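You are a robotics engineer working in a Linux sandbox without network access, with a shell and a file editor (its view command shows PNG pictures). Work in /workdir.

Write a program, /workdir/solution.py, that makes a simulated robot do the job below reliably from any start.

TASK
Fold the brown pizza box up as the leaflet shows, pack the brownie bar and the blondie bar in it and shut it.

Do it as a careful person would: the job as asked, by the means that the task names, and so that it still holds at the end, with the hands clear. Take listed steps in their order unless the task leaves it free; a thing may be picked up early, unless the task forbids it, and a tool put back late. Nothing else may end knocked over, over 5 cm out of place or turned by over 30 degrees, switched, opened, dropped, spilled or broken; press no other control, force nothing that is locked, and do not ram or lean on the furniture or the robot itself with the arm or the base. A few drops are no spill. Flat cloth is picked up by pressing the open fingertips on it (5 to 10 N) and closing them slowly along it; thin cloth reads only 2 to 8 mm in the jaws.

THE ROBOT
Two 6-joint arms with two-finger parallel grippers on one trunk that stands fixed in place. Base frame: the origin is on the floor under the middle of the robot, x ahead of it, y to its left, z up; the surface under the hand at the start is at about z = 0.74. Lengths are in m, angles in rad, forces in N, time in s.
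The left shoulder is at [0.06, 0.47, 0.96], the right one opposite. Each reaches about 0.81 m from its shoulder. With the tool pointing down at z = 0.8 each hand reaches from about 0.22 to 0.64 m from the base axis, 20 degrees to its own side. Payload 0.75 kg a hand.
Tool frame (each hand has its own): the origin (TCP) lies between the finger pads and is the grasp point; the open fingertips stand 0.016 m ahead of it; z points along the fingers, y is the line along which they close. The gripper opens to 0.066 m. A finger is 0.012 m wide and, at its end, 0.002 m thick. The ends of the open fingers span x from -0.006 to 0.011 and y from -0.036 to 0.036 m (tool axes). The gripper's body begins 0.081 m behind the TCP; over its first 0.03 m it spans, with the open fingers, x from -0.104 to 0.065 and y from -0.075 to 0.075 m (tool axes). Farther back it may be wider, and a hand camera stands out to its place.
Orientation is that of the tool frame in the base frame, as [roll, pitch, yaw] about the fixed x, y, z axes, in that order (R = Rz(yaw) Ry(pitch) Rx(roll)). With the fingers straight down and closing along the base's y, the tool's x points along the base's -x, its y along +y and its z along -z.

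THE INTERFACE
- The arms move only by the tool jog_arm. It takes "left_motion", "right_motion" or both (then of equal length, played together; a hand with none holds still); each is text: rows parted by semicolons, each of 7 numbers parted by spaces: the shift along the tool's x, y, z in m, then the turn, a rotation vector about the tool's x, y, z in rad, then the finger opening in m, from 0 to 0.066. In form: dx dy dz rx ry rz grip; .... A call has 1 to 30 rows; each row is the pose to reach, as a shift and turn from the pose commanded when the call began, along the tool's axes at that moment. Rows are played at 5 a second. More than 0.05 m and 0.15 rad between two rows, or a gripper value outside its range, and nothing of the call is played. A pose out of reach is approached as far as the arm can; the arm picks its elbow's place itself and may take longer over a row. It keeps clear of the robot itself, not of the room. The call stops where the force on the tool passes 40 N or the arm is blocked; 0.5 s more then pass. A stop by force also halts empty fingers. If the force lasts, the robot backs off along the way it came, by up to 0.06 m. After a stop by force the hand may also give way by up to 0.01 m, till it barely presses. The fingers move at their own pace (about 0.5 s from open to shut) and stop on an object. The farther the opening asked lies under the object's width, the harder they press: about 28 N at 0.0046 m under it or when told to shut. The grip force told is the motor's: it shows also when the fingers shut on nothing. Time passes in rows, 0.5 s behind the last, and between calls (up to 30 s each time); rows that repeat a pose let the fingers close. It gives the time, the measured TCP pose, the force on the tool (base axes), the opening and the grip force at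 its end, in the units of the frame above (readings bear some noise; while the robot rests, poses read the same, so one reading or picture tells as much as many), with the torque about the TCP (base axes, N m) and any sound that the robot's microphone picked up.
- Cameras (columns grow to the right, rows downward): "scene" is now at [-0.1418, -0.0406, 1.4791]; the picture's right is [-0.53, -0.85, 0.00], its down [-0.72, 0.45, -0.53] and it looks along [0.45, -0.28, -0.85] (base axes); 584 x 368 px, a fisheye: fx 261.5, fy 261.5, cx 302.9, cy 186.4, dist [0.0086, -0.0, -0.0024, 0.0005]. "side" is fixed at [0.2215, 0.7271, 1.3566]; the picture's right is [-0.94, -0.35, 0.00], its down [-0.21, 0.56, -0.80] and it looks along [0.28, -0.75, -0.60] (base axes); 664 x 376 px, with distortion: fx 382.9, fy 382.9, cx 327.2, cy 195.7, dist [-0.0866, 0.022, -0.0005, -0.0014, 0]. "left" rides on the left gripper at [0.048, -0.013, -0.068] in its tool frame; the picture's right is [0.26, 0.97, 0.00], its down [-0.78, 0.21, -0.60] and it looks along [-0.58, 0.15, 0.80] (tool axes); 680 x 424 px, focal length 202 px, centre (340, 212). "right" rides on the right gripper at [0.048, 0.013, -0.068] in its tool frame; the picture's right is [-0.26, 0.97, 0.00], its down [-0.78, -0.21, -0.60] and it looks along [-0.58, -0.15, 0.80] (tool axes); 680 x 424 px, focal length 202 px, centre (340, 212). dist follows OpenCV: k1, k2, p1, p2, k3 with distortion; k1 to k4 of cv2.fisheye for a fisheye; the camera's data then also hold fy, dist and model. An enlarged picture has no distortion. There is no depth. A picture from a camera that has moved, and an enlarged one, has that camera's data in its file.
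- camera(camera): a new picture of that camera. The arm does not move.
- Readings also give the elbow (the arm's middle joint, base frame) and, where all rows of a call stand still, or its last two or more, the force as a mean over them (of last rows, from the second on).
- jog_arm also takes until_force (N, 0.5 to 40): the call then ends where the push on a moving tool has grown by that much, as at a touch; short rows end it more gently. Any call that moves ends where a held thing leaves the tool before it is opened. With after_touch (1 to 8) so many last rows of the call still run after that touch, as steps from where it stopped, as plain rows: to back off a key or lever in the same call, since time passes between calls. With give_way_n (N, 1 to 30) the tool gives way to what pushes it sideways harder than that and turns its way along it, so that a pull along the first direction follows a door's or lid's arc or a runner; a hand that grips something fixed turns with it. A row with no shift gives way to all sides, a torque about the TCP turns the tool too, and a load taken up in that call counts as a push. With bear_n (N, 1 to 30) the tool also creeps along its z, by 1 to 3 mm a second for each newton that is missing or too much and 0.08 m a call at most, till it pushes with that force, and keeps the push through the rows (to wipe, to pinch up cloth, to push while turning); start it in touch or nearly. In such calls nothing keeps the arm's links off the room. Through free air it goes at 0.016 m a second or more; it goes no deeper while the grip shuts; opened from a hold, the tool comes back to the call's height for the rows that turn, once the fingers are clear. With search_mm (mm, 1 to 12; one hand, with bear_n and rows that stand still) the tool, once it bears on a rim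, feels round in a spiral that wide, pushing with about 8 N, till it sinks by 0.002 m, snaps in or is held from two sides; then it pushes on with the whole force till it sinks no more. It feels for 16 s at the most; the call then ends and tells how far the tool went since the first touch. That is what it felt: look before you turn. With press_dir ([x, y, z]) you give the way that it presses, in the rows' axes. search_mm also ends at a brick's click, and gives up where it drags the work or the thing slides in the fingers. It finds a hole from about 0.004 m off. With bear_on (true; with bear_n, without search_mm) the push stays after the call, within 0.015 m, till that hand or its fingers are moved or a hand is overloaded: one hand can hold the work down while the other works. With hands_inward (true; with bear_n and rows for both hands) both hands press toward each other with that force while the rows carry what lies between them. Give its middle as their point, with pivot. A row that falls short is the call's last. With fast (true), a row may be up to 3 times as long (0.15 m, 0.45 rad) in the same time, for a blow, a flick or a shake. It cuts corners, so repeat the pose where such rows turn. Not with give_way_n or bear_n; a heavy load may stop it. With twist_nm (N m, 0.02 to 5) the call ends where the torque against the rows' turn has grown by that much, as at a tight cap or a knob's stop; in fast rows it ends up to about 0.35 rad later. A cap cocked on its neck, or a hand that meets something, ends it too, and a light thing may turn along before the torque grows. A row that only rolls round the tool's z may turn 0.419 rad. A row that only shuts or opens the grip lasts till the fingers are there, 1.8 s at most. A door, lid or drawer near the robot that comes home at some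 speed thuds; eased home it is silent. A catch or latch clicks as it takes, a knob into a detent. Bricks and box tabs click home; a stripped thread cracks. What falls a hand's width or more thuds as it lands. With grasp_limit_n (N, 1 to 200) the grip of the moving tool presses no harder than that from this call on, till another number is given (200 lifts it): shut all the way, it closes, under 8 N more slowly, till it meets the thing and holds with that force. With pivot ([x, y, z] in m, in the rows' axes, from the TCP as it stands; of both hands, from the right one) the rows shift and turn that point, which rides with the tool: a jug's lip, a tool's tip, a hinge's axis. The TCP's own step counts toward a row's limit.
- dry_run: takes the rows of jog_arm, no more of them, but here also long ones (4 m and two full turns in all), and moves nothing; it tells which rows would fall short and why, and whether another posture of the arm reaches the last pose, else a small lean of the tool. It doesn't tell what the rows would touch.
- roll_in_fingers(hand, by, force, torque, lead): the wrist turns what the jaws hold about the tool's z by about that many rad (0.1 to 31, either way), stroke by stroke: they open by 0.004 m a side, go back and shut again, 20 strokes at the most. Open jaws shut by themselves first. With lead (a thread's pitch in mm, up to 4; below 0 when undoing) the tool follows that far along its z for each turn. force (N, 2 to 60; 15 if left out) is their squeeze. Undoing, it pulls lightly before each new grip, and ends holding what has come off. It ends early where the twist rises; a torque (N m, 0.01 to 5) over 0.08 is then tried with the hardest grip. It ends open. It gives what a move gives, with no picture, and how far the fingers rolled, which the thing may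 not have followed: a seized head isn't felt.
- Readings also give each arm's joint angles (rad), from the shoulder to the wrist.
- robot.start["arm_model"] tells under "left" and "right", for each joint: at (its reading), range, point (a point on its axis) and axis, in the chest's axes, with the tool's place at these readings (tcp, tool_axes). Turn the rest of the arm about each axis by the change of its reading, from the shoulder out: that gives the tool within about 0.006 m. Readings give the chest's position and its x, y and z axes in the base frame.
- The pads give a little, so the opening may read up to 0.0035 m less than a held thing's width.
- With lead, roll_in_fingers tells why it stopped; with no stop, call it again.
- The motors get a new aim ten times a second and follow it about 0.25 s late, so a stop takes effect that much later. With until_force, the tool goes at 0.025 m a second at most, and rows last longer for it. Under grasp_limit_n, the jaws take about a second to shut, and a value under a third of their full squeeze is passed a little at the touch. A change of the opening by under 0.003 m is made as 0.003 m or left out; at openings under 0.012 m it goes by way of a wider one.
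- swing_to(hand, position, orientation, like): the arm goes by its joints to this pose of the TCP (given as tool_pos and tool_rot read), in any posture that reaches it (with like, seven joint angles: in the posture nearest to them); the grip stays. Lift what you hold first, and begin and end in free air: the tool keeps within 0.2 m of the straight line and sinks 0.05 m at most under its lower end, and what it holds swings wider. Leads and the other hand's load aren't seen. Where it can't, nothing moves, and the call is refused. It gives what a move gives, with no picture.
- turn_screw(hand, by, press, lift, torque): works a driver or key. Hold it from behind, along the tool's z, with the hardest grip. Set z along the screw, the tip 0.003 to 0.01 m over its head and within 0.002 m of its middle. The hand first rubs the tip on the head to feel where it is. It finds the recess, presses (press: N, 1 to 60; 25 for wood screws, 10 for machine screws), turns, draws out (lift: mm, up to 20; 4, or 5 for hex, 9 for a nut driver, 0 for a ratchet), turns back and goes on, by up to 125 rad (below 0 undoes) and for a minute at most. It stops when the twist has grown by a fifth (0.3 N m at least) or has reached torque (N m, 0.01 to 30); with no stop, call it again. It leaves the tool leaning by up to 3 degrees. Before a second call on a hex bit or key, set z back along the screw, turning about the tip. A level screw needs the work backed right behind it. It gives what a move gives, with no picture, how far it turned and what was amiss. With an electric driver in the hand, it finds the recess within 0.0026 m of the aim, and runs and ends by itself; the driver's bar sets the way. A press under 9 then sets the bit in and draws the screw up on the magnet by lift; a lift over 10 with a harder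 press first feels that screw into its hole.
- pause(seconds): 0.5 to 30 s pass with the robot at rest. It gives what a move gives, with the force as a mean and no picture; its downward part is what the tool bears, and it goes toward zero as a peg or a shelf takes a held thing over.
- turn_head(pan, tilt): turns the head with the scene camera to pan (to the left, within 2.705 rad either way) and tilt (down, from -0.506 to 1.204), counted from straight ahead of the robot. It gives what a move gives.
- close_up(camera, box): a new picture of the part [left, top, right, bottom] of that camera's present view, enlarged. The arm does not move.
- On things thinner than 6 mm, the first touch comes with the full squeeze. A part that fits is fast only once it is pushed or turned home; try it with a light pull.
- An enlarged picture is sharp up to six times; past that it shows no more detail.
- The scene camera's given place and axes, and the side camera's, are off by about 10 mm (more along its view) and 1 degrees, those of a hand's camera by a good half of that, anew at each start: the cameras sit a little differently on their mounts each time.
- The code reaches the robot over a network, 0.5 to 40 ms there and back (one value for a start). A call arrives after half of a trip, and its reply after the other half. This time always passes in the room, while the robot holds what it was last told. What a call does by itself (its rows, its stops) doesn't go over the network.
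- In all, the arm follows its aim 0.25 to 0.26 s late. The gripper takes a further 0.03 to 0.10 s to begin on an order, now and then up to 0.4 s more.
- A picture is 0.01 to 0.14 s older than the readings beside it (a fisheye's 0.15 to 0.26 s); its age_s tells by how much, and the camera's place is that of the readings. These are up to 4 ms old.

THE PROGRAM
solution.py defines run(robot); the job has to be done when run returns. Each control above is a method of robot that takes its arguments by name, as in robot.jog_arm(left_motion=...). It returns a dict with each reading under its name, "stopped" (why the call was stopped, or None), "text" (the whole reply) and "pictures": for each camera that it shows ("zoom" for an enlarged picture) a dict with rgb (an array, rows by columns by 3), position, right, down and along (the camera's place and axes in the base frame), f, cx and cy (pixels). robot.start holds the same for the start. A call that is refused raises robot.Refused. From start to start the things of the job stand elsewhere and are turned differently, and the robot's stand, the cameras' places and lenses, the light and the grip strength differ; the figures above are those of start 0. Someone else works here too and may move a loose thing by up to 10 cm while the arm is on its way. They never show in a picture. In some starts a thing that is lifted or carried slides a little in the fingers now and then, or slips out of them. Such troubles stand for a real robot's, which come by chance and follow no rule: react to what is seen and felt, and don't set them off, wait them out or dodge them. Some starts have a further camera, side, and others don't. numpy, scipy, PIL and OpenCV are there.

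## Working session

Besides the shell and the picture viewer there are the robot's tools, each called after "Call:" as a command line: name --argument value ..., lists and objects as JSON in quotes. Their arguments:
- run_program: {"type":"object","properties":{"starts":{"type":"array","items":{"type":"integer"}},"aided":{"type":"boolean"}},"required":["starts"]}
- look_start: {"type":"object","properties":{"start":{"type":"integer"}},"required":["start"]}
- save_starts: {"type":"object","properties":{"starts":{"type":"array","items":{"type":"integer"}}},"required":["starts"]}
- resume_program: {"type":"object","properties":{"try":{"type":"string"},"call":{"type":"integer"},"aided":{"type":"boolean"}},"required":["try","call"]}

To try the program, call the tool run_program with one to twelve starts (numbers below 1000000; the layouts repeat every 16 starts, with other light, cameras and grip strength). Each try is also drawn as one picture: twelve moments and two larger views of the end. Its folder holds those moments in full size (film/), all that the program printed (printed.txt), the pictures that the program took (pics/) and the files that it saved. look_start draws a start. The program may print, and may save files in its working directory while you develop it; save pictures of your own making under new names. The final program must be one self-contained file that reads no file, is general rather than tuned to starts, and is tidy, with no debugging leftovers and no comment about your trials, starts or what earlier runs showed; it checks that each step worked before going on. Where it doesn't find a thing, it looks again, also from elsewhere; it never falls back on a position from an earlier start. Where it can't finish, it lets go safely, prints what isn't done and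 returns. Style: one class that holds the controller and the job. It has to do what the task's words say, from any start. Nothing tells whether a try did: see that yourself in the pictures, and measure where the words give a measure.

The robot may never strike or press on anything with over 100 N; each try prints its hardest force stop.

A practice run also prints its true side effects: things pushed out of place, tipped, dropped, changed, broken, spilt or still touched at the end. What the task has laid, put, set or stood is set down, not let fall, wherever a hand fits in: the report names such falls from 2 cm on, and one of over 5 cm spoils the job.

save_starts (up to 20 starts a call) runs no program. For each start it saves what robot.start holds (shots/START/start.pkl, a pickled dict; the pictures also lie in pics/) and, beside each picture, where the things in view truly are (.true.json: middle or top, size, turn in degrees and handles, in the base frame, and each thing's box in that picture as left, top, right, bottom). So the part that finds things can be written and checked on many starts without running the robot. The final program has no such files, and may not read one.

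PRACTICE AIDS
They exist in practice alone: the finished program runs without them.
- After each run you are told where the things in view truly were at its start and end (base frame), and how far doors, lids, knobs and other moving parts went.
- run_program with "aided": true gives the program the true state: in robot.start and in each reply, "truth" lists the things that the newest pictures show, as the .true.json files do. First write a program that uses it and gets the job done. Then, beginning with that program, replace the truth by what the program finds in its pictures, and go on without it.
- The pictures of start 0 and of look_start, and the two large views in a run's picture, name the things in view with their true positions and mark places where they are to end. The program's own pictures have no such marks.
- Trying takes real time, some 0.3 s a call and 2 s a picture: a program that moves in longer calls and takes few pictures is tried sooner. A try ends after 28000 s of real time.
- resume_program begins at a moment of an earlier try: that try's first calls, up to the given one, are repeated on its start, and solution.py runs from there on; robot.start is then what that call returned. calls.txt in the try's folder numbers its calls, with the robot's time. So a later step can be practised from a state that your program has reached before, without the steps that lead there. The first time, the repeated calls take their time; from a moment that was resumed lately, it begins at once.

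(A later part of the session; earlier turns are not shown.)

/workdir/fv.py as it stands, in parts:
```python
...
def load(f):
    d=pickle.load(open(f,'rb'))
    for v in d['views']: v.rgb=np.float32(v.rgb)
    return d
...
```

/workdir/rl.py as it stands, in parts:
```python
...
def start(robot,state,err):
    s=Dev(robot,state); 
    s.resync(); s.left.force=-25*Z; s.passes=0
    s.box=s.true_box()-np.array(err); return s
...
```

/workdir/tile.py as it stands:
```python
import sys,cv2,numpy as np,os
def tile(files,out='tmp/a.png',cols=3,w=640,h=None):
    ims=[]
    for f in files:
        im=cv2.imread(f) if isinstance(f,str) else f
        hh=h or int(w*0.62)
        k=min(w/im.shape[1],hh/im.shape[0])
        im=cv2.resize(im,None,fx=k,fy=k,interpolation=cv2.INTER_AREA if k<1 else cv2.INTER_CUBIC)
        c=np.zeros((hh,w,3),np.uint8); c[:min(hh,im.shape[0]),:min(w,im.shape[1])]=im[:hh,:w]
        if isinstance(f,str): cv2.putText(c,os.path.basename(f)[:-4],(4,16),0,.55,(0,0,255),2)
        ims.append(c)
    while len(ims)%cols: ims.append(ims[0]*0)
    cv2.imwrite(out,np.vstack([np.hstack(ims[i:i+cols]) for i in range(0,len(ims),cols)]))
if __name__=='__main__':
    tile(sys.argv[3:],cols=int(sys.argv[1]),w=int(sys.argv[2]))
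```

View /workdir/runs/079_start143/film.png

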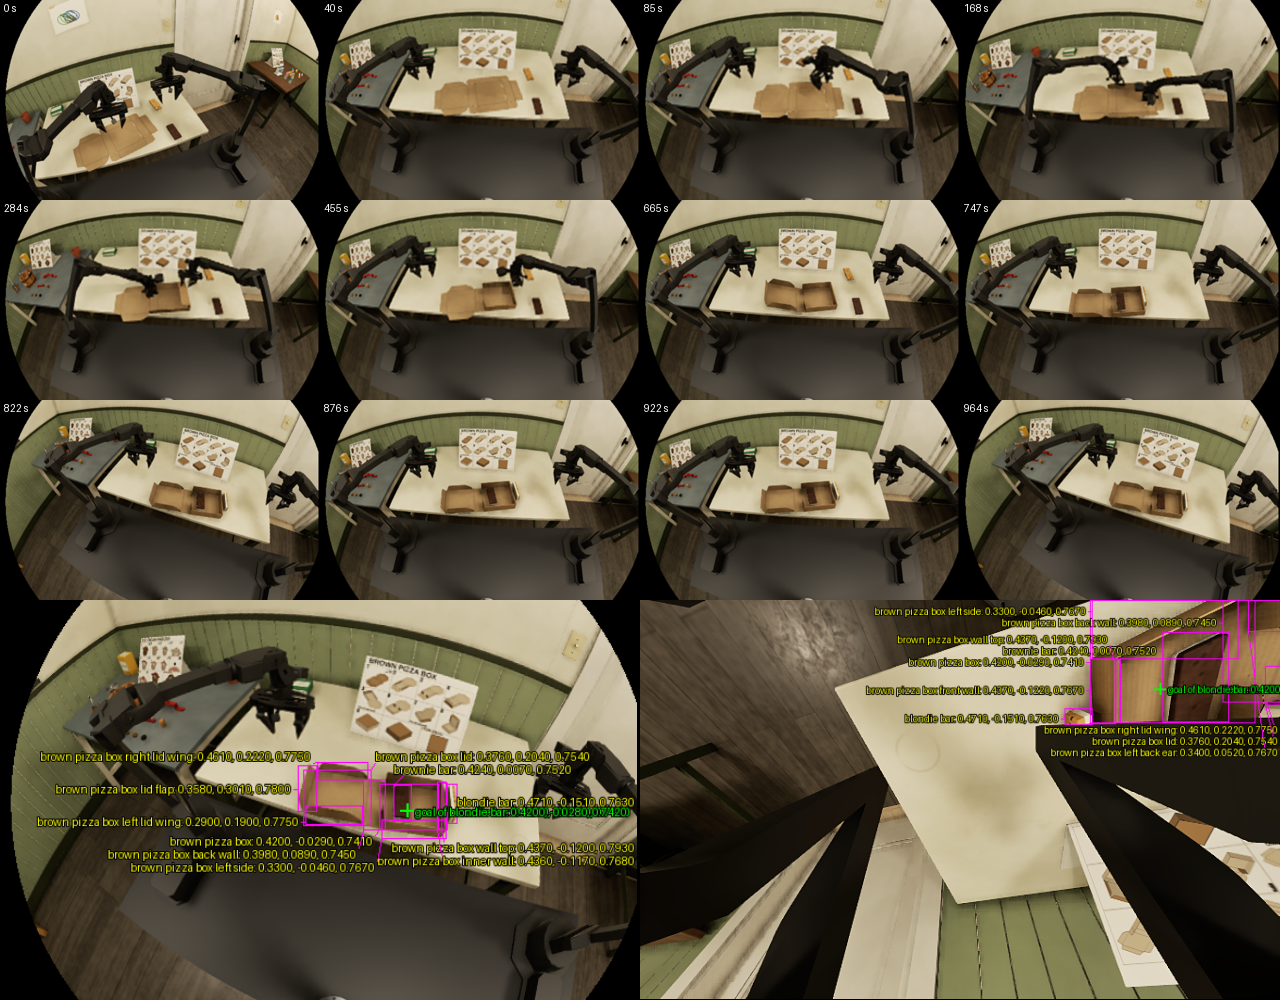

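```bash
cd /workdir && for d in runs/0{66,69,71,76,77,79}_*; do n=${d##*start}; echo "$((n%16)) ${d#runs/} $(grep -a '^gripped' $d/log.txt | sed -E 's/gripped //; s/err //; s/\].*/]/; s/ +/ /g' | tr '\n' '|')"; done | sort -n | cut -c1-200; ls runs/079_start143/pics | grep png | awk -F_ '$1>=330 && $1<=360' | tr '\n' ' '; sed -n '336,356p' runs/079_start143/calls.txt | awk '{printf "%s:%s:%s ", $1,$2,$4}'
```

```text
0 066_start64 0.0446 2.8 [2.6 1.2 8.3]|0.0491 5.7 [3.6 2.7 9.6]|
0 069_start80 0.0451 2.8 [ 2.1 3.5 13.6]|0.0495 4.0 [-0.7 -1.6 7.5]|
0 071_start96 0.0448 2.6 [-1.2 0.1 7.1]|0.049 5.0 [ 1.7 -3.7 11.3]|
0 077_start112 0.0456 2.2 [-1.4 -0.9 7.6]|0.0493 4.9 [-0.9 -1.3 6.7]|
1 066_start65 0.0446 2.5 [-2.2 1.7 6.6]|0.049 5.0 [-2.2 -0.8 7.2]|
1 069_start49 0.0451 3.0 [-0.4 -0.5 6.7]|0.0497 3.4 [-0.5 -2.4 7.2]|0.0496 4.1 [-0.7 -2.5 7.2]|
1 069_start65 0.0409 3.9 [-1.1 0. 7.1]|0.0492 4.6 [3.1 3.5 9.4]|
1 069_start81 0.0445 2.9 [-2.1 3. 10.2]|0.049 6.5 [-3.2 -2.6 6.7]|
1 071_start97 0.0446 2.4 [ 3.4 1.5 13.6]|0.0493 4.6 [-4.1 1.3 6.7]|
1 077_start113 0.0455 1.9 [-1.2 0.1 10.2]|0.0495 2.9 [-2.6 -2.7 6.5]|
1 079_start129 0.0454 2.8 [ 1.2 -1.7 6.8]|0.0493 4.4 [-0.6 4.2 6.9]|
2 066_start66 0.0452 2.3 [ 2.3 1. 12. ]|0.0496 4.3 [-3.4 -1.4 6.6]|
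2 069_start66 0.0448 2.1 [-1.9 -0.7 7. ]|0.0496 3.4 [ 2.5 2.8 11.5]|
2 069_start82 
2 071_start82 0.0446 2.2 [-0.9 0.1 10.3]|0.049 5.4 [-2.5 -3. 6.4]|
2 077_start114 0.0455 1.7 [ 1.1 3.9 12. ]|0.0497 3.8 [-4.9 2.3 5.7]|
3 066_start67 0.0451 2.4 [3.1 0. 9.6]|0.0497 3.2 [ 0.1 -2. 7.2]|0.0448 2.2 [-3.5 0.9 4.6]|0.05 3.4 [-1.4 -1.4 3.3]|
3 069_start83 0.0449 2.6 [-0.7 0.8 8.7]|0.0492 5.4 [-0.8 -0.2 7.1]|0.0426 4.9 [ 0.4 -2.3 7.2]|0.0495 4.5 [ 1.9 -5.5 9.2]|
3 071_start99 0.0451 1.9 [ 0.9 -1. 7.9]|0.0494 3.9 [1.3 0.5 7.5]|0.0451 2.2 [ 1.8 -1.5 9.1]|0.0494 3.9 [ 4.9 3.7 12.2]|
3 077_start115 0.0452 2.2 [0.7 1.4 8.4]|0.0498 3.1 [ 3. 0.3 10.7]|0.045 3.0 [-3.3 -0.3 6.4]|0.0496 3.5 [ 1.3 0.9 10. ]|
4 069_start84 0.0456 2.1 [-3.3 -0.1 7.1]|0.0496 4.1 [-5.2 1.2 6.2]|
4 076_start100 0.0421 5.5 [ 5.9 0.3 14. ]|0.0494 4.9 [ 0. -0.3 6. ]|
4 077_start116 0.045 3.0 [ 4.2 2.8 13.2]|0.0495 4.4 [-0.6 1.7 5. ]|
5 066_start69 0.0422 5.2 [-1.3 0.2 7. ]|0.0493 4.3 [-0.7 -1.9 11.2]|
5 069_start85 0.0447 2.8 [ 0.5 -1.5 11.5]|0.0496 3.1 [-0.3 -0.6 7.5]|
5 076_start101 0.0444 3.2 [-1.3 -1.3 7. ]|0.0492 5.2 [-2.2 -0.5 7.1]|
5 077_start117 0.0448 3.0 [ 3.9 0.6 13.1]|0.0496 3.4 [0.1 1.6 7.8]|
6 069_start86 0.044 3.3 [-2.6 -1.3 6.4]|0.0495 3.8 [-1.7 3.1 6.6]|
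6 076_start102 0.0408 10.0 [ 2.4 -1.4 12.8]|0.0496 3.3 [-0.7 -0.9 7.6]|
6 077_start118 0.0422 4.9 [-1.8 2.7 7.7]|0.0494 3.8 [-3.1 1.2 6.2]|
7 069_start87 0.0445 3.1 [-1.4 -3. 7. ]|0.0489 5.3 [-4.6 3.1 5.9]|
7 076_start103 0.0424 4.4 [-0. -1.9 6.9]|0.0494 3.8 [-1.1 2. 7.2]|
7 077_start119 0.0452 2.6 [ 1. 2.8 11. ]|0.0494 4.4 [-0.6 2. 5.6]|
8 066_start72 0.0447 2.4 [ 3.2 1.4 11. ]|0.0493 4.5 [-0.7 -0.1 5.7]|
8 071_start88 0.0466 2.2 [-0.1 -2. 7.1]|0.0443 3.2 [-1.7 0.1 6.4]|0.0495 3.9 [ 0.9 -1.7 8.9]|
8 076_start104 0.045 2.6 [-0.7 0.5 5.7]|0.0491 4.7 [ 5. 0.6 10.7]|
9 066_start73 0.0426 4.4 [-4.4 -0.1 3.6]|0.0422 5.0 [0.9 1.5 9.5]|0.0492 4.6 [0.4 3.3 4.1]|
9 071_start89 0.0455 2.2 [-3. -0.8 6.5]|0.0455 2.0 [-0.5 -2.1 4.2]|0.0498 3.3 [ 2. -1.5 12.2]|0.0495 4.8 [-4.6 1.6 4.8]|
9 076_start105 0.0448 2.9 [ 0.7 -1.1 7.4]|0.0422 5.0 [1.2 0.5 9.8]|0.049 5.1 [ 1. -1.9 9.3]|
9 077_start121 0.0422 5.1 [-3.4 -2.9 4.4]|0.0409 11.3 [ 0.7 -5.7 8.8]|0.0493 3.9 [ 2.2 2.5 10.4]|
10 071_start90 
10 076_start106 0.0448 2.8 [-1.6 -0.3 7.2]|0.0497 4.0 [ 1.6 -1.4 10. ]|
10 077_start122 0.0448 2.4 [-0.5 -1. 10.6]|0.0497 3.1 [-1. -0. 5.6]|
11 066_start75 0.0418 1.0 [ 3. -0.4 10.9]|0.0409 1.9 [-0.2 -2.8 5.8]|0.0493 5.1 [-1.3 4.2 9.1]|
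11 071_start91 0.0428 4.5 [-0.1 1. 12.4]|0.0496 3.8 [-2.9 -2.1 5.4]|
11 076_start107 0.0449 3.2 [-0.1 -3.5 7.8]|0.0496 3.1 [-3.8 1.4 8.6]|
11 079_start139 0.044 3.3 [ 1.4 -4.9 12.9]|0.0497 3.6 [-1.4 0.6 5.5]|
12 066_start76 0.0446 2.8 [-1.8 1.2 6.9]|0.0492 4.9 [1.1 0.1 7. ]|
12 071_start92 0.045 2.8 [ 1.1 -1.8 7.8]|0.0497 3.3 [-1.4 0.3 7. ]|
12 076_start108 0.0448 2.8 [-2.7 0. 7.4]|0.0491 5.0 [-4.5 2.3 5.3]|
12 079_start140 0.0451 2.3 [-1.2 -0.7 8.3]|0.0496 3.6 [ 2. -2.4 8.6]|
13 066_start77 0.0449 2.9 [-0.3 1.5 7.1]|0.0495 3.2 [-2.6 0.1 8.9]|
13 071_start93 0.0453 2.9 [-2.8 -2.7 6.7]|0.0496 3.4 [ 0.5 -1.1 9. ]|
13 076_start109 0.0453 2.3 [-0.4 -1.1 5.6]|0.0493 4.1 [0.7 1.3 9.7]|
13 079_start141 0.0455 2.1 [-3.5 1.7 6.7]|0.0493 5.1 [-3.5 1.7 6.4]|
14 066_start78 0.045 2.3 [-3. -0.2 3.3]|0.0262 2.9 [-3.6 2. 3.8]|0.0262 3.2 [-0.4 -1.3 6. ]|0.0256 3.9 [-3.1 -1.9 6.8]|0.0256 4.1 [ 1.7 -0.2 8. ]|0.0256 4.2 [-4.2 1.8 5.6]|0.0255 4.4 [-0.5 2.5 7.8]|0.
14 069_start78 0.0428 4.6 [ 2. 1.5 10.1]|0.0426 5.4 [-1.3 -2.2 7.1]|0.0517 4.0 [-2.4 2.7 4.9]|
14 071_start94 0.0449 3.2 [-0.1 0.3 5.2]|0.0451 2.2 [-2.9 1.3 6.3]|0.0517 4.2 [-0.2 1.3 5.3]|0.0495 4.3 [-1.1 0.7 7.5]|
14 076_start110 0.044 2.6 [ 0.4 -1.9 9.2]|0.0414 1.6 [-3.8 5.2 4.9]|0.0492 4.6 [-1.8 0.9 4.7]|
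14 077_start126 0.0445 3.6 [-0.9 2.5 5.7]|0.0442 2.8 [0.1 1.2 6.5]|0.0515 3.5 [-1. 0.8 7.1]|
14 079_start142 0.0448 3.1 [1.3 1.1 8. ]|0.0422 4.5 [-0.7 0.2 6.4]|0.0502 4.4 [ 3.1 -1.3 9.9]|
15 066_start79 0.0454 2.3 [ 0.8 -0.7 7.7]|0.0496 4.4 [-1.5 -3. 7.5]|0.0494 3.7 [-2.4 -2.3 5.5]|
15 071_start95 0.0448 2.9 [-1.5 0.4 7.5]|0.0492 4.6 [0.1 1.9 4.6]|
15 076_start111 0.045 3.3 [1.4 1.1 7.7]|0.0491 4.7 [-1.8 -0.4 7.3]|
15 077_start127 0.0448 2.8 [-0.4 -0.2 8.2]|0.0492 4.7 [-1.4 3.5 7.6]|
15 079_start143 0.0403 3.1 [-2.1 0.7 12. ]|0.0491 5.5 [ 4.7 1.4 17.9]|
330_zoom.png 334_left.png 335_zoom.png 338_zoom.png 341_left.png 344_right.png 346_zoom.png 350_scene.png 354_scene.png 357_right.png 360_right.png 336:707.2:jog_arm 337:707.2:camera 338:708.8:jog_arm 339:709.5:jog_arm 340:709.5:camera 341:711.2:jog_arm 342:711.9:jog_arm 343:712.6:jog_arm 344:715.5:jog_arm 345:716.6:jog_arm 346:720.8:jog_arm 347:722.3:jog_arm 348:723.2:jog_arm 349:725.0:jog_arm 350:731.7:jog_arm 351:732.4:jog_arm 352:734.1:jog_arm 353:734.1:camera 354:734.1:close_up 355:736.9:jog_arm 356:737.6:jog_arm 
```

```bash
cd /workdir && P=runs/079_start143/pics; ls $P | grep png | awk -F_ '$1>=360 && $1<=420' | tr '\n' ' '; ls runs/079_start143/film; grep -n "camera\|close_up" runs/079_start143/calls.txt | awk -F: '$1>=325 && $1<=375 {print $2}' | tr '\n' ';'
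```

```text
360_right.png 372_right.png 373_zoom.png 374_right.png 379_scene.png 382_right.png 385_right.png 398_right.png 399_zoom.png 409_scene.png 411_zoom.png 413_left.png 416_right.png 418_zoom.png 420_zoom.png 00_0s.png
01_40s.png
02_85s.png
03_168s.png
04_284s.png
05_455s.png
06_665s.png
07_747s.png
08_822s.png
09_876s.png
10_922s.png
11_964s.png
327 694.6 s camera;328 694.6 s close_up;329 694.8 s camera;334 702.5 s camera;337 707.2 s camera;340 709.5 s camera;353 734.1 s camera;354 734.1 s close_up;363 747.2 s camera;365 748.5 s close_up;367 752.1 s camera;370 758.9 s camera;372 762.5 s close_up;374 764.8 s close_up;
```

```bash
cd /workdir && P=runs/079_start143/pics; python3 tile.py 3 620 $P/373_zoom.png $P/382_right.png $P/385_right.png $P/398_right.png $P/399_zoom.png $P/416_right.png
```

```text
(no output)
```

View /workdir/tmp/a.png

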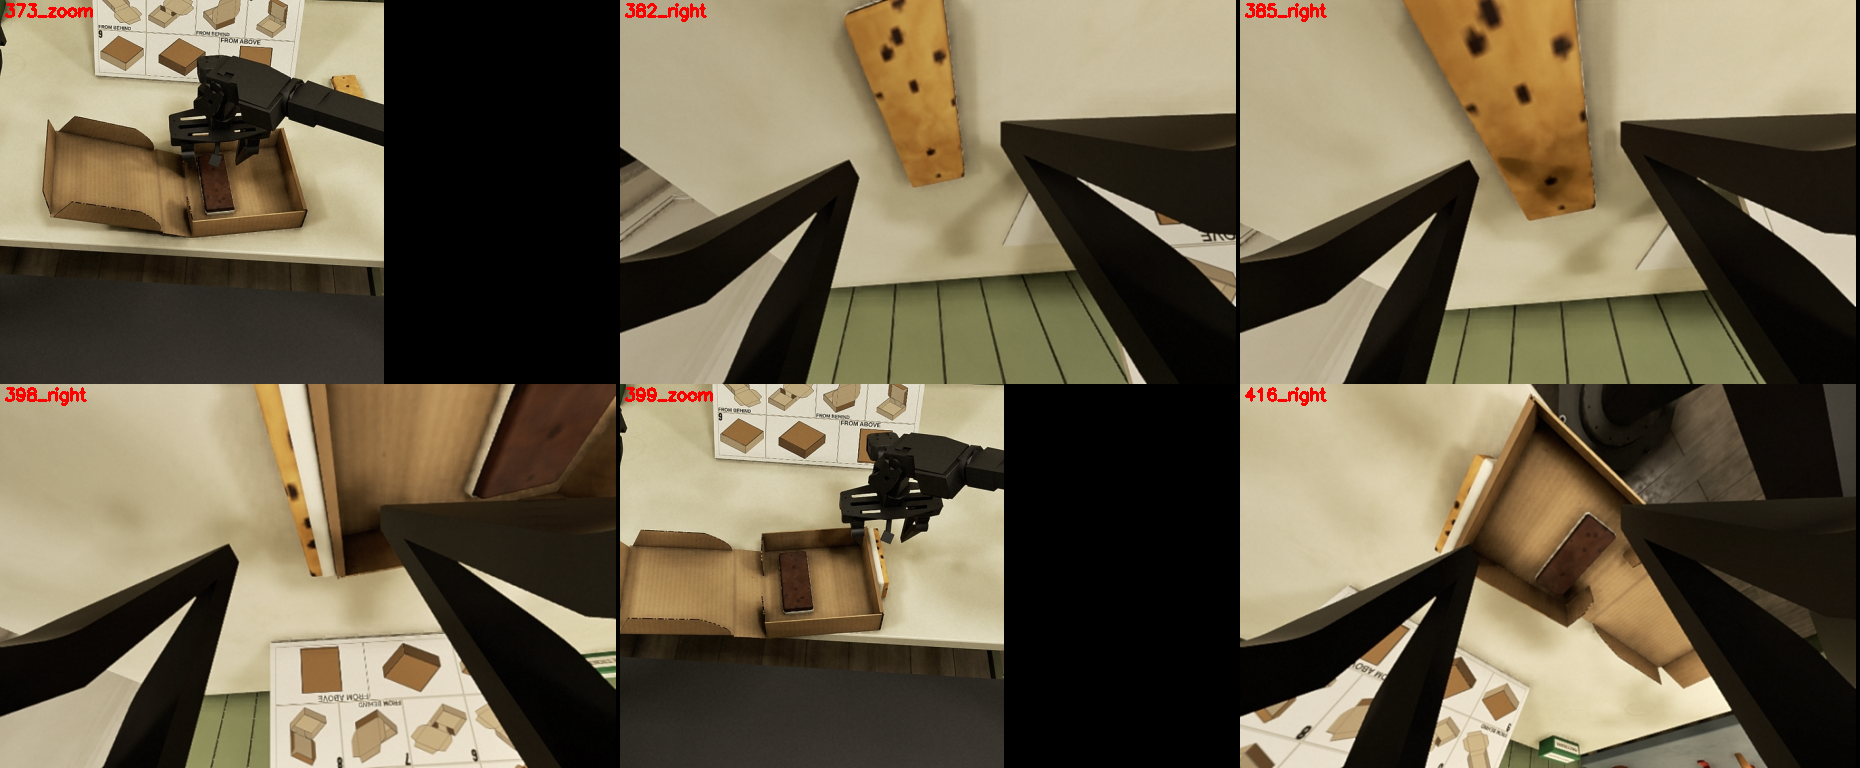

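```bash
cd /workdir && cat > solution.py <<'E'
import sys; sys.path.insert(0,'/workdir')
def run(robot):
    print(robot.start['text'][:600])
    r=robot.camera(camera='scene'); 
    for t in r['truth']:
        if t['name'] in('brown pizza box','blondie bar','brownie bar') or 'back wall' in t['name']: print({k:v for k,v in t.items() if k in('name','centre','yaw','tilt','now')})
    robot.camera(camera='right'); robot.close_up(camera='scene',box=[220,80,440,230])
E
```

```text
(no output)
```

Call:
resume_program --try "079_start143" --call 346 --aided true

```text
start 143: the program ran to its end; ended at 721 s after 3 calls; force stops 0; side effects: bake blondie is still touched; picture: runs/080_start143/film.png
truly, at the start (base frame, m): brown pizza box middle [0.461, 0.014, 0.741], turned 12.0 degrees; brownie bar middle [0.366, -0.29, 0.75], turned 5.0 degrees; brown pizza box inside top [0.46, 0.015, 0.742], turned 12.0 degrees; blondie bar middle [0.652, -0.264, 0.75], turned 9.0 degrees; brown pizza box left side middle [0.346, -0.011, 0.741], turned to 0.0 degrees (shut 90.0, open 0.0); brown pizza box left back ear middle [0.321, 0.106, 0.741], turned to 0.0 degrees (shut 90.0, open 0.0); brown pizza box left front ear middle [0.372, -0.13, 0.741], turned to -0.0 degrees (shut 90.0, open 0.0); brown pizza box back wall middle [0.435, 0.132, 0.741], turned to -0.0 degrees (shut 90.0, open 0.0); brown pizza box left lid wing middle [0.303, 0.227, 0.741], turned to 0.0 degrees (shut 90.0, open 0.0); brown pizza box inner wall middle [0.498, -0.159, 0.741], turned to -0.0 degrees (shut 90.0, open 0.0); brown pizza box wall top middle [0.492, -0.132, 0.741], turned to -0.0 degrees (shut 90.0, open 0.0); brown pizza box front wall middle [0.486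, -0.104, 0.741], turned to -0.0 degrees (shut 90.0, open 0.0); brown pizza box lid middle [0.41, 0.246, 0.741], turned to 0.0 degrees (shut 90.0, open 0.0); brown pizza box right side middle [0.575, 0.039, 0.741], turned to 0.0 degrees (shut 90.0, open 0.0); brown pizza box right back ear middle [0.549, 0.156, 0.741], turned to 0.0 degrees (shut 90.0, open 0.0); brown pizza box right front ear middle [0.6, -0.08, 0.741], turned to -0.0 degrees (shut 90.0, open 0.0)
truly, at the end (base frame, m): brown pizza box middle [0.368, 0.038, 0.741], turned 6.0 degrees; brownie bar middle [0.375, 0.076, 0.752], turned 6.0 degrees; brown pizza box inside top [0.368, 0.039, 0.742], turned 6.0 degrees; blondie bar middle [0.414, -0.069, 0.803], turned 10.0 degrees; brown pizza box wall top middle [0.378, -0.054, 0.793], turned to 87.1 degrees (shut 90.0, open 0.0); brown pizza box right front ear middle [0.44, -0.048, 0.767], turned to 90.0 degrees (shut 90.0, open 0.0); brown pizza box front wall middle [0.378, -0.056, 0.767], turned to 90.5 degrees (shut 90.0, open 0.0); brown pizza box inner wall middle [0.378, -0.051, 0.768], turned to 92.1 degrees (shut 90.0, open 0.0); brown pizza box left front ear middle [0.316, -0.06, 0.767], turned to 90.6 degrees (shut 90.0, open 0.0); brown pizza box right side middle [0.459, 0.047, 0.767], turned to 89.5 degrees (shut 90.0, open 0.0); brown pizza box lid flap middle [0.336, 0.349, 0.851], turned to 64.1 degrees (shut 90.0, open 0.0); brown pizza box left side middle [0.277, 0.028, 0.767], turned to 89.1 degrees (shut 90.0, open 0.0); brown pizza box right back ear middle [0.422, 0.137, 0.767], turned to 87.6 degrees (shut 90.0, open 0.0); brown pizza box left lid wing middle [0.259, 0.25, 0.817], turned to 91.0 degrees (shut 90.0, open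 0.0); brown pizza box right lid wing middle [0.432, 0.268, 0.817], turned to 91.0 degrees (shut 90.0, open 0.0); brown pizza box left back ear middle [0.295, 0.125, 0.767], turned to 86.0 degrees (shut 90.0, open 0.0)
truly, parts that move: brown pizza box left side turns from 90 (shut) to 0 (open) degrees: 0 at the start, 0 to 140.6 on the way, 89.1 at the end; brown pizza box left back ear turns from 90 (shut) to 0 (open) degrees: 0 at the start, -5.9 to 149.3 on the way, 86 at the end; brown pizza box left front ear turns from 90 (shut) to 0 (open) degrees: -0 at the start, -5.9 to 134.6 on the way, 90.6 at the end; brown pizza box back wall turns from 90 (shut) to 0 (open) degrees: -0 at the start, -1.8 to 90.5 on the way, 26.7 at the end; brown pizza box left lid wing turns from 90 (shut) to 0 (open) degrees: 0 at the start, 0 to 152.5 on the way, 91 at the end; brown pizza box inner wall turns from 90 (shut) to 0 (open) degrees: -0 at the start, -0 to 132.9 on the way, 92.1 at the end; brown pizza box wall top turns from 90 (shut) to 0 (open) degrees: -0 at the start, -0 to 90.9 on the way, 87.1 at the end; brown pizza box front wall turns from 90 (shut) to 0 (open) degrees: -0 at the start, -0.2 to 91.5 on the way, 90.5 at the end
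clock: 720.8
left_tool_pos: [0.3344, 0.3307, 1.0237]
left_tool_rot: [-3.14, 0.049, 3.096]
left_force: [0.5, -0.4, 0.0]
left_torque: [0.0, 0.01, 0.0]
left_grip_width: 0.0661
left_grip_force: 0.1
left_joint angles: [0.482, -0.19, 0.0, 1.902, -0.019, 1.384, 0.438]
left_elbow: [0.062, 0.469, 1.266]
right_tool_pos: [0.4235, -0.0616, 0.8227]
right_tool_rot: [-3.14, 0.208, -2.955]
right_force: [1.8, 1.4, 4.8]
right_torque: [0.06, 0.04, 0.04]
right_grip_width: 0.0491
right_grip_force: 5.5
right_joint angles: [0.894, 0.724, 0.0, 1.283, -0.162, 0.984, 0.787]
right_elbow: [0.2129, -0.2801, 1.145]
right j
{'name': 'brown pizza box', 'centre': [0.368, 0.038, 0.741], 'yaw': 6.0, 'tilt': 0}
{'name': 'brownie bar', 'centre': [0.375, 0.076, 0.752], 'yaw': 6.0, 'tilt': 0}
{'name': 'blondie bar', 'centre': [0.414, -0.069, 0.803], 'yaw': 10.0, 'tilt': 3}
```

```bash
cd /workdir; cat > solution.py <<'E'
import sys; sys.path.insert(0,'/workdir')
def run(robot):
    print([l for l in robot.start['text'].split('\n') if l.startswith(('right_tool','right_f','right_grip','stop','heard'))])
    r=robot.camera(camera='scene'); 
    print([(t['name'][16:],t.get('now',t['centre'])) for t in r['truth'] if any(k in t['name'] for k in('wall','side','front')) or t['name']=='brown pizza box'])
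    robot.camera(camera='right'); robot.close_up(camera='scene',box=[220,80,440,230])
E
```

```text
(no output)
```

Call:
resume_program --try "078_start129" --call 185 --aided true

```text
start 129: the program crashed; ended at 390 s after 1 calls; force stops 0; side effects: bake box front is still touched; bake box inner is still touched; picture: runs/081_start129/film.png
truly, at the start (base frame, m): brown pizza box middle [0.434, 0.038, 0.741], turned 12.0 degrees; brownie bar middle [0.328, -0.312, 0.75], turned 1.0 degrees; brown pizza box inside top [0.434, 0.039, 0.742], turned 12.0 degrees; blondie bar middle [0.521, -0.363, 0.75], turned 18.0 degrees; brown pizza box left side middle [0.319, 0.014, 0.741], turned to 0.0 degrees (shut 90.0, open 0.0); brown pizza box left back ear middle [0.295, 0.131, 0.741], turned to 0.0 degrees (shut 90.0, open 0.0); brown pizza box left front ear middle [0.345, -0.105, 0.741], turned to -0.0 degrees (shut 90.0, open 0.0); brown pizza box back wall middle [0.409, 0.156, 0.741], turned to -0.0 degrees (shut 90.0, open 0.0); brown pizza box front wall middle [0.459, -0.08, 0.741], turned to -0.0 degrees (shut 90.0, open 0.0); brown pizza box wall top middle [0.465, -0.108, 0.741], turned to -0.0 degrees (shut 90.0, open 0.0); brown pizza box inner wall middle [0.471, -0.135, 0.741], turned to -0.0 degrees (shut 90.0, open 0.0); brown pizza box left lid wing middle [0.278, 0.252, 0.741], turned to 0.0 degrees (shut 90.0, open 0.0); brown pizza box right side middle [0.548, 0.063, 0.741], turned to 0.0 degrees (shut 90.0, open 0.0); brown pizza box lid middle [0.384, 0.271, 0.741], turned to 0.0 degrees (shut 90.0, open 0.0); brown pizza box right back ear middle [0.523, 0.18, 0.741], turned to 0.0 degrees (shut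 90.0, open 0.0); brown pizza box right front ear middle [0.573, -0.056, 0.741], turned to -0.0 degrees (shut 90.0, open 0.0)
truly, at the end (base frame, m): brown pizza box middle [0.404, 0.001, 0.741], turned 7.0 degrees; brownie bar middle [0.328, -0.312, 0.75], turned 1.0 degrees; brown pizza box inside top [0.403, 0.002, 0.742], turned 7.0 degrees; blondie bar middle [0.521, -0.363, 0.75], turned 18.0 degrees; brown pizza box right front ear middle [0.477, -0.083, 0.767], turned to 89.8 degrees (shut 90.0, open 0.0); brown pizza box wall top middle [0.415, -0.09, 0.794], turned to 73.3 degrees (shut 90.0, open 0.0); brown pizza box inner wall middle [0.415, -0.088, 0.769], turned to 107.0 degrees (shut 90.0, open 0.0); brown pizza box front wall middle [0.415, -0.093, 0.767], turned to 90.3 degrees (shut 90.0, open 0.0); brown pizza box right side middle [0.494, 0.012, 0.767], turned to 88.8 degrees (shut 90.0, open 0.0); brown pizza box left front ear middle [0.353, -0.098, 0.767], turned to 89.8 degrees (shut 90.0, open 0.0); brown pizza box lid middle [0.375, 0.237, 0.741], turned to -0.0 degrees (shut 90.0, open 0.0); brown pizza box right back ear middle [0.48, 0.131, 0.767], turned to -0.5 degrees (shut 90.0, open 0.0); brown pizza box back wall middle [0.389, 0.121, 0.741], turned to 0.0 degrees (shut 90.0, open 0.0); brown pizza box right lid wing middle [0.482, 0.254, 0.741], turned to 0.2 degrees (shut 90.0, open 0.0); brown pizza box left side middle [0.313, -0.01, 0.767], turned to 89.5 degrees (shut 90.0, open 0.0); brown pizza box left back ear middle [0.329, 0.086, 0.767], turned to 86.5 degrees (shut 90.0, open 0.0)
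truly, parts that move: brown pizza box left side turns from 90 (shut) to 0 (open) degrees: 0 at the start, 0 to 141.2 on the way, 89.5 at the end; brown pizza box left back ear turns from 90 (shut) to 0 (open) degrees: 0 at the start, -7.2 to 149.8 on the way, 86.5 at the end; brown pizza box left front ear turns from 90 (shut) to 0 (open) degrees: -0 at the start, -7.2 to 134.6 on the way, 89.8 at the end; brown pizza box back wall turns from 90 (shut) to 0 (open) degrees: -0 at the start, -0.1 to 0.7 on the way, 0 at the end; brown pizza box front wall turns from 90 (shut) to 0 (open) degrees: -0 at the start, -0.2 to 93.1 on the way, 90.3 at the end; brown pizza box wall top turns from 90 (shut) to 0 (open) degrees: -0 at the start, -0 to 86.7 on the way, 73.3 at the end; brown pizza box inner wall turns from 90 (shut) to 0 (open) degrees: -0 at the start, -0 to 134.1 on the way, 107 at the end; brown pizza box left lid wing turns from 90 (shut) to 0 (open) degrees: 0 at the start, 0 to 0.2 on the way, 0.2 at the end
['right_tool_pos: [0.4828, -0.0799, 0.7819]', 'right_tool_rot: [-3.123, 0.018, -2.958]', 'right_force: [-0.7, 1.3, 8.7]', 'right_grip_width: 0.0053', 'right_grip_force: 33.5']
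Traceback (most recent call last):
  File "solution.py", line 5, in run
    print([(t['name'][16:],t.get('now',t['centre'])) for t in r['truth'] if any(k in t['name'] for k in('wall','side','front')) or t['name']=='brown pizza box'])
                                       ~^^^^^^^^^^
KeyError: 'centre'
```

Call:
resume_program --try "078_start129" --call 187 --aided true

```text
start 129: the program crashed; ended at 396 s after 1 calls; force stops 0; side effects: bake box inner is still touched; picture: runs/082_start129/film.png
truly, at the start (base frame, m): brown pizza box middle [0.434, 0.038, 0.741], turned 12.0 degrees; brownie bar middle [0.328, -0.312, 0.75], turned 1.0 degrees; brown pizza box inside top [0.434, 0.039, 0.742], turned 12.0 degrees; blondie bar middle [0.521, -0.363, 0.75], turned 18.0 degrees; brown pizza box left side middle [0.319, 0.014, 0.741], turned to 0.0 degrees (shut 90.0, open 0.0); brown pizza box left back ear middle [0.295, 0.131, 0.741], turned to 0.0 degrees (shut 90.0, open 0.0); brown pizza box left front ear middle [0.345, -0.105, 0.741], turned to -0.0 degrees (shut 90.0, open 0.0); brown pizza box back wall middle [0.409, 0.156, 0.741], turned to -0.0 degrees (shut 90.0, open 0.0); brown pizza box front wall middle [0.459, -0.08, 0.741], turned to -0.0 degrees (shut 90.0, open 0.0); brown pizza box wall top middle [0.465, -0.108, 0.741], turned to -0.0 degrees (shut 90.0, open 0.0); brown pizza box inner wall middle [0.471, -0.135, 0.741], turned to -0.0 degrees (shut 90.0, open 0.0); brown pizza box left lid wing middle [0.278, 0.252, 0.741], turned to 0.0 degrees (shut 90.0, open 0.0); brown pizza box right side middle [0.548, 0.063, 0.741], turned to 0.0 degrees (shut 90.0, open 0.0); brown pizza box lid middle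 [0.384, 0.271, 0.741], turned to 0.0 degrees (shut 90.0, open 0.0); brown pizza box right back ear middle [0.523, 0.18, 0.741], turned to 0.0 degrees (shut 90.0, open 0.0); brown pizza box right front ear middle [0.573, -0.056, 0.741], turned to -0.0 degrees (shut 90.0, open 0.0)
truly, at the end (base frame, m): brown pizza box middle [0.408, 0.0, 0.741], turned 8.0 degrees; brownie bar middle [0.328, -0.312, 0.75], turned 1.0 degrees; brown pizza box inside top [0.408, 0.001, 0.742], turned 8.0 degrees; blondie bar middle [0.521, -0.363, 0.75], turned 18.0 degrees; brown pizza box left front ear middle [0.359, -0.101, 0.766], turned to 88.3 degrees (shut 90.0, open 0.0); brown pizza box inner wall middle [0.421, -0.1, 0.791], turned to 65.4 degrees (shut 90.0, open 0.0); brown pizza box wall top middle [0.425, -0.126, 0.784], turned to 52.6 degrees (shut 90.0, open 0.0); brown pizza box front wall middle [0.423, -0.11, 0.761], turned to 51.1 degrees (shut 90.0, open 0.0); brown pizza box left side middle [0.318, -0.013, 0.767], turned to 90.4 degrees (shut 90.0, open 0.0); brown pizza box lid middle [0.376, 0.235, 0.741], turned to 0.0 degrees (shut 90.0, open 0.0); brown pizza box right side middle [0.498, 0.012, 0.767], turned to 90.5 degrees (shut 90.0, open 0.0); brown pizza box right back ear middle [0.482, 0.131, 0.767], turned to -0.5 degrees (shut 90.0, open 0.0); brown pizza box back wall middle [0.391, 0.119, 0.741], turned to -0.1 degrees (shut 90.0, open 0.0); brown pizza box left back ear middle [0.333, 0.084, 0.767], turned to 86.2 degrees (shut 90.0, open 0.0); brown pizza box right lid wing middle [0.482, 0.254, 0.741], turned to 0.2 degrees (shut 90.0, open 0.0); brown pizza box left lid wing middle [0.268, 0.224, 0.741], turned to 0.2 degrees (shut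 90.0, open 0.0)
truly, parts that move: brown pizza box left side turns from 90 (shut) to 0 (open) degrees: 0 at the start, 0 to 90.4 on the way, 90.4 at the end; brown pizza box left back ear turns from 90 (shut) to 0 (open) degrees: 0 at the start, 0 to 86.5 on the way, 86.2 at the end; brown pizza box left front ear turns from 90 (shut) to 0 (open) degrees: -0 at the start, -0 to 88.3 on the way, 88.3 at the end; brown pizza box back wall turns from 90 (shut) to 0 (open) degrees: -0 at the start, -0.1 to -0 on the way, -0.1 at the end; brown pizza box front wall turns from 90 (shut) to 0 (open) degrees: -0 at the start, -0 to 90.3 on the way, 51.1 at the end; brown pizza box wall top turns from 90 (shut) to 0 (open) degrees: -0 at the start, -0 to 73.3 on the way, 52.6 at the end; brown pizza box inner wall turns from 90 (shut) to 0 (open) degrees: -0 at the start, -0 to 107 on the way, 65.4 at the end; brown pizza box left lid wing turns from 90 (shut) to 0 (open) degrees: 0 at the start, 0 to 0.2 on the way, 0.2 at the end
['right_tool_pos: [0.3668, -0.0864, 0.8052]', 'right_tool_rot: [3.115, 0.058, -2.962]', 'right_force: [-5.9, -5.7, 24.3]', 'right_grip_width: 0.0412', 'right_grip_force: 3.2']
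Traceback (most recent call last):
  File "solution.py", line 5, in run
    print([(t['name'][16:],t.get('now',t['centre'])) for t in r['truth'] if any(k in t['name'] for k in('wall','side','front')) or t['name']=='brown pizza box'])
                                       ~^^^^^^^^^^
KeyError: 'centre'
```

```bash
cd /workdir; cat > t31.py <<'E'
import glob,re,pickle,sys
for g in sys.argv[1:]:
  for d in sorted(glob.glob(f'runs/{g}_*')):
    o=[]; on=False
    try: L=open(d+'/log.txt').read().split('\n')
    except: continue
    top=None
    for l in L:
        m=re.search(r' top=(-?\d+)',l)
        if l.startswith('pressed') and 'err' not in l: o=[l.split(']')[0].replace('pressed','P').replace('  ',' ').replace('[ ','[')+']',m and m[1]]; on=True
        k=re.match(r'\s+fit#(\d+) (\w+)',l)
        if on and k:
            f=pickle.load(open(f'{d}/fit{int(k[1]):03d}.pkl','rb')); t=round(f['angles']['top'])
            o.append(k[2][0].upper()*(k[2] in('drag','lock_front'))+str(t))
        if on and l.startswith('firmed'): o.append('F')
        if on and l.startswith('level'): break
    print(d[5:].replace('start',''),*o)
E
python3 t31.py 071 076 077 079
```

```text
071_82 P 6.2 [-63.6 -88.8 56.5] 90 L88 89 89 88 87 D85 85 F 86 86
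071_88 P 6.3 [-65.8 -89.3 56.3] 91 L89 89 89 88 88 D85 85 F 88 88
071_89 P 6.5 [-62.4 -84.9 53.3] 90 L89 89 89 88 88 D85 85 F 88 88
071_90
071_91 P 6.3 [-61.1 -88.4 54.9] 90 L88 89 89 87 87 D85 85 F 88 88
071_92 P 6.4 [-63.9 -86.7 57.2] 90 L89 89 89 88 88 D85 85 F 88 88
071_93 P 6.2 [-63.7 -88.5 55.7] 90 L89 89 89 88 88 D85 85 F 88 88
071_94 P 6.3 [-66.4 -86.4 53.2] 88 L87 87 87 86 86 D83 83 F 86 86
071_95 P 6.5 [-63.7 -88.1 56.7] 91 L90 90 90 88 88 D86 86 F 88 88
071_96 P 6.4 [-64.6 -90.4 57.3] 91 L90 90 90 89 89 D86 86 F 87 87
071_97 P 6.5 [-59.8 -86.7 54.3] 90 L89 88 88 87 87 D84 84 F 88 88
071_99 P 6.2 [-64.7 -87.7 54.2] 91 L89 89 89 88 88 D85 85 F 88 88
076_100 P 6.2 [-64.9 -88.2 55.7] 89 L87 87 87 86 86 D83 83 F 87 87
076_101 P 6.2 [-63.5 -89.  56.7] 90 L89 89 89 88 87 D85 85 F 88 88
076_102 P 6.1 [-64.7 -87.1 56.3] 90 L88 89 88 87 87 D85 85 F 88 88
076_103 P 6.2 [-64.9 -90.  58.6] 91 L90 90 90 88 88 D86 86 F 87 87
076_104 P 6.2 [-65. -85.8 54.8] 89 L88 88 88 86 86 D83 83 F 89 89
076_105 P 6.1 [-65.6 -88.3 52.8] 90 L89 89 89 87 87 D84 84 F 88 88
076_106 P 6.2 [-64. -88.7 56. ] 90 L88 89 89 87 87 D85 85 F 87 87
076_107 P 6.5 [-66.1 -88.  56.7] 91 L89 89 89 88 88 D85 85 F 89 89
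076_108 P 6.2 [-65.8 -89.6 56.3] 90 L89 88 88 87 87 D84 84 F 89 89
076_109 P 6.5 [-62.4 -88.2 56.9] 91 L89 89 89 88 88 D85 85 F 88 88
076_110 P 6.3 [-66.2 -86.8 54.2] 88 L87 87 87 86 86 D83 83 F 87 87
076_111 P 6.2 [-62.7 -89.2 55.2] 90 L89 88 88 87 87 D84 84 F 86 86
077_112 P 6.3 [-61. -91.1 57. ] 92 L90 91 91 89 89 D86 86 F 88 88
077_113 P 6.4 [-64.9 -88.4 53.7] 90 L88 88 88 87 87 D84 84 F 87 87
077_114 P 6.5 [-64.9 -91.9 58.6] 92 L91 91 91 89 89 D86 86 F 88 88
077_115 P 6.2 [-62.9 -87.4 55.5] 90 L88 89 89 87 87 D84 84 F 90 90
077_116 P 6.3 [-62. -92.7 57.2] 92 L90 90 90 89 89 D86 86 F 88 88
077_117 P 6.2 [-63.5 -92.4 58.3] 90 L88 89 89 87 87 D85 85 F 88 88
077_118 P 6.2 [-63.8 -91.8 57.2] 90 L88 88 88 87 87 D84 84 F 87 87
077_119 P 6.1 [-64.2 -94.  59.7] 92 L90 90 90 89 89 D86 86 F 87 87
077_121 P 6.2 [-66.6 -89.7 56.4] 91 L90 90 90 88 88 D86 86 F 89 89
077_122 P 6.3 [-65.5 -89.6 56.8] 92 L91 91 91 89 89 D87 87 F 87 87
077_126 P 6.3 [-64.7 -89.5 54.8] 91 L90 90 90 88 88 D85 85 F 87 87
077_127 P 6.2 [-65.1 -87.8 54.6] 91 L90 90 90 89 89 D86 86 F 87 87
079_129 P 6.2 [-60.1 -87.9 53.3] 88 L86 86 86 84 84 D81 81 F 87 87
079_139 P 6.2 [-63.6 -88.2 55.4] 90 L89 89 89 87 87 D85 85 F 87 87
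079_140 P 6.5 [-64.8 -89.8 56.8] 90 L89 89 89 88 88 D85 85 F 87 87
079_141 P 6.4 [-61.7 -89.1 56. ] 89 L88 88 88 86 86 D83 83 F 88 88
079_142 P 6.2 [-62.8 -88.  55.7] 89 L87 88 88 86 86 D83 83 F 87 87
079_143 P 6.3 [-64.8 -95.4 57.3] 91 L90 90 90 89 89 D86 86 F 88 88
```

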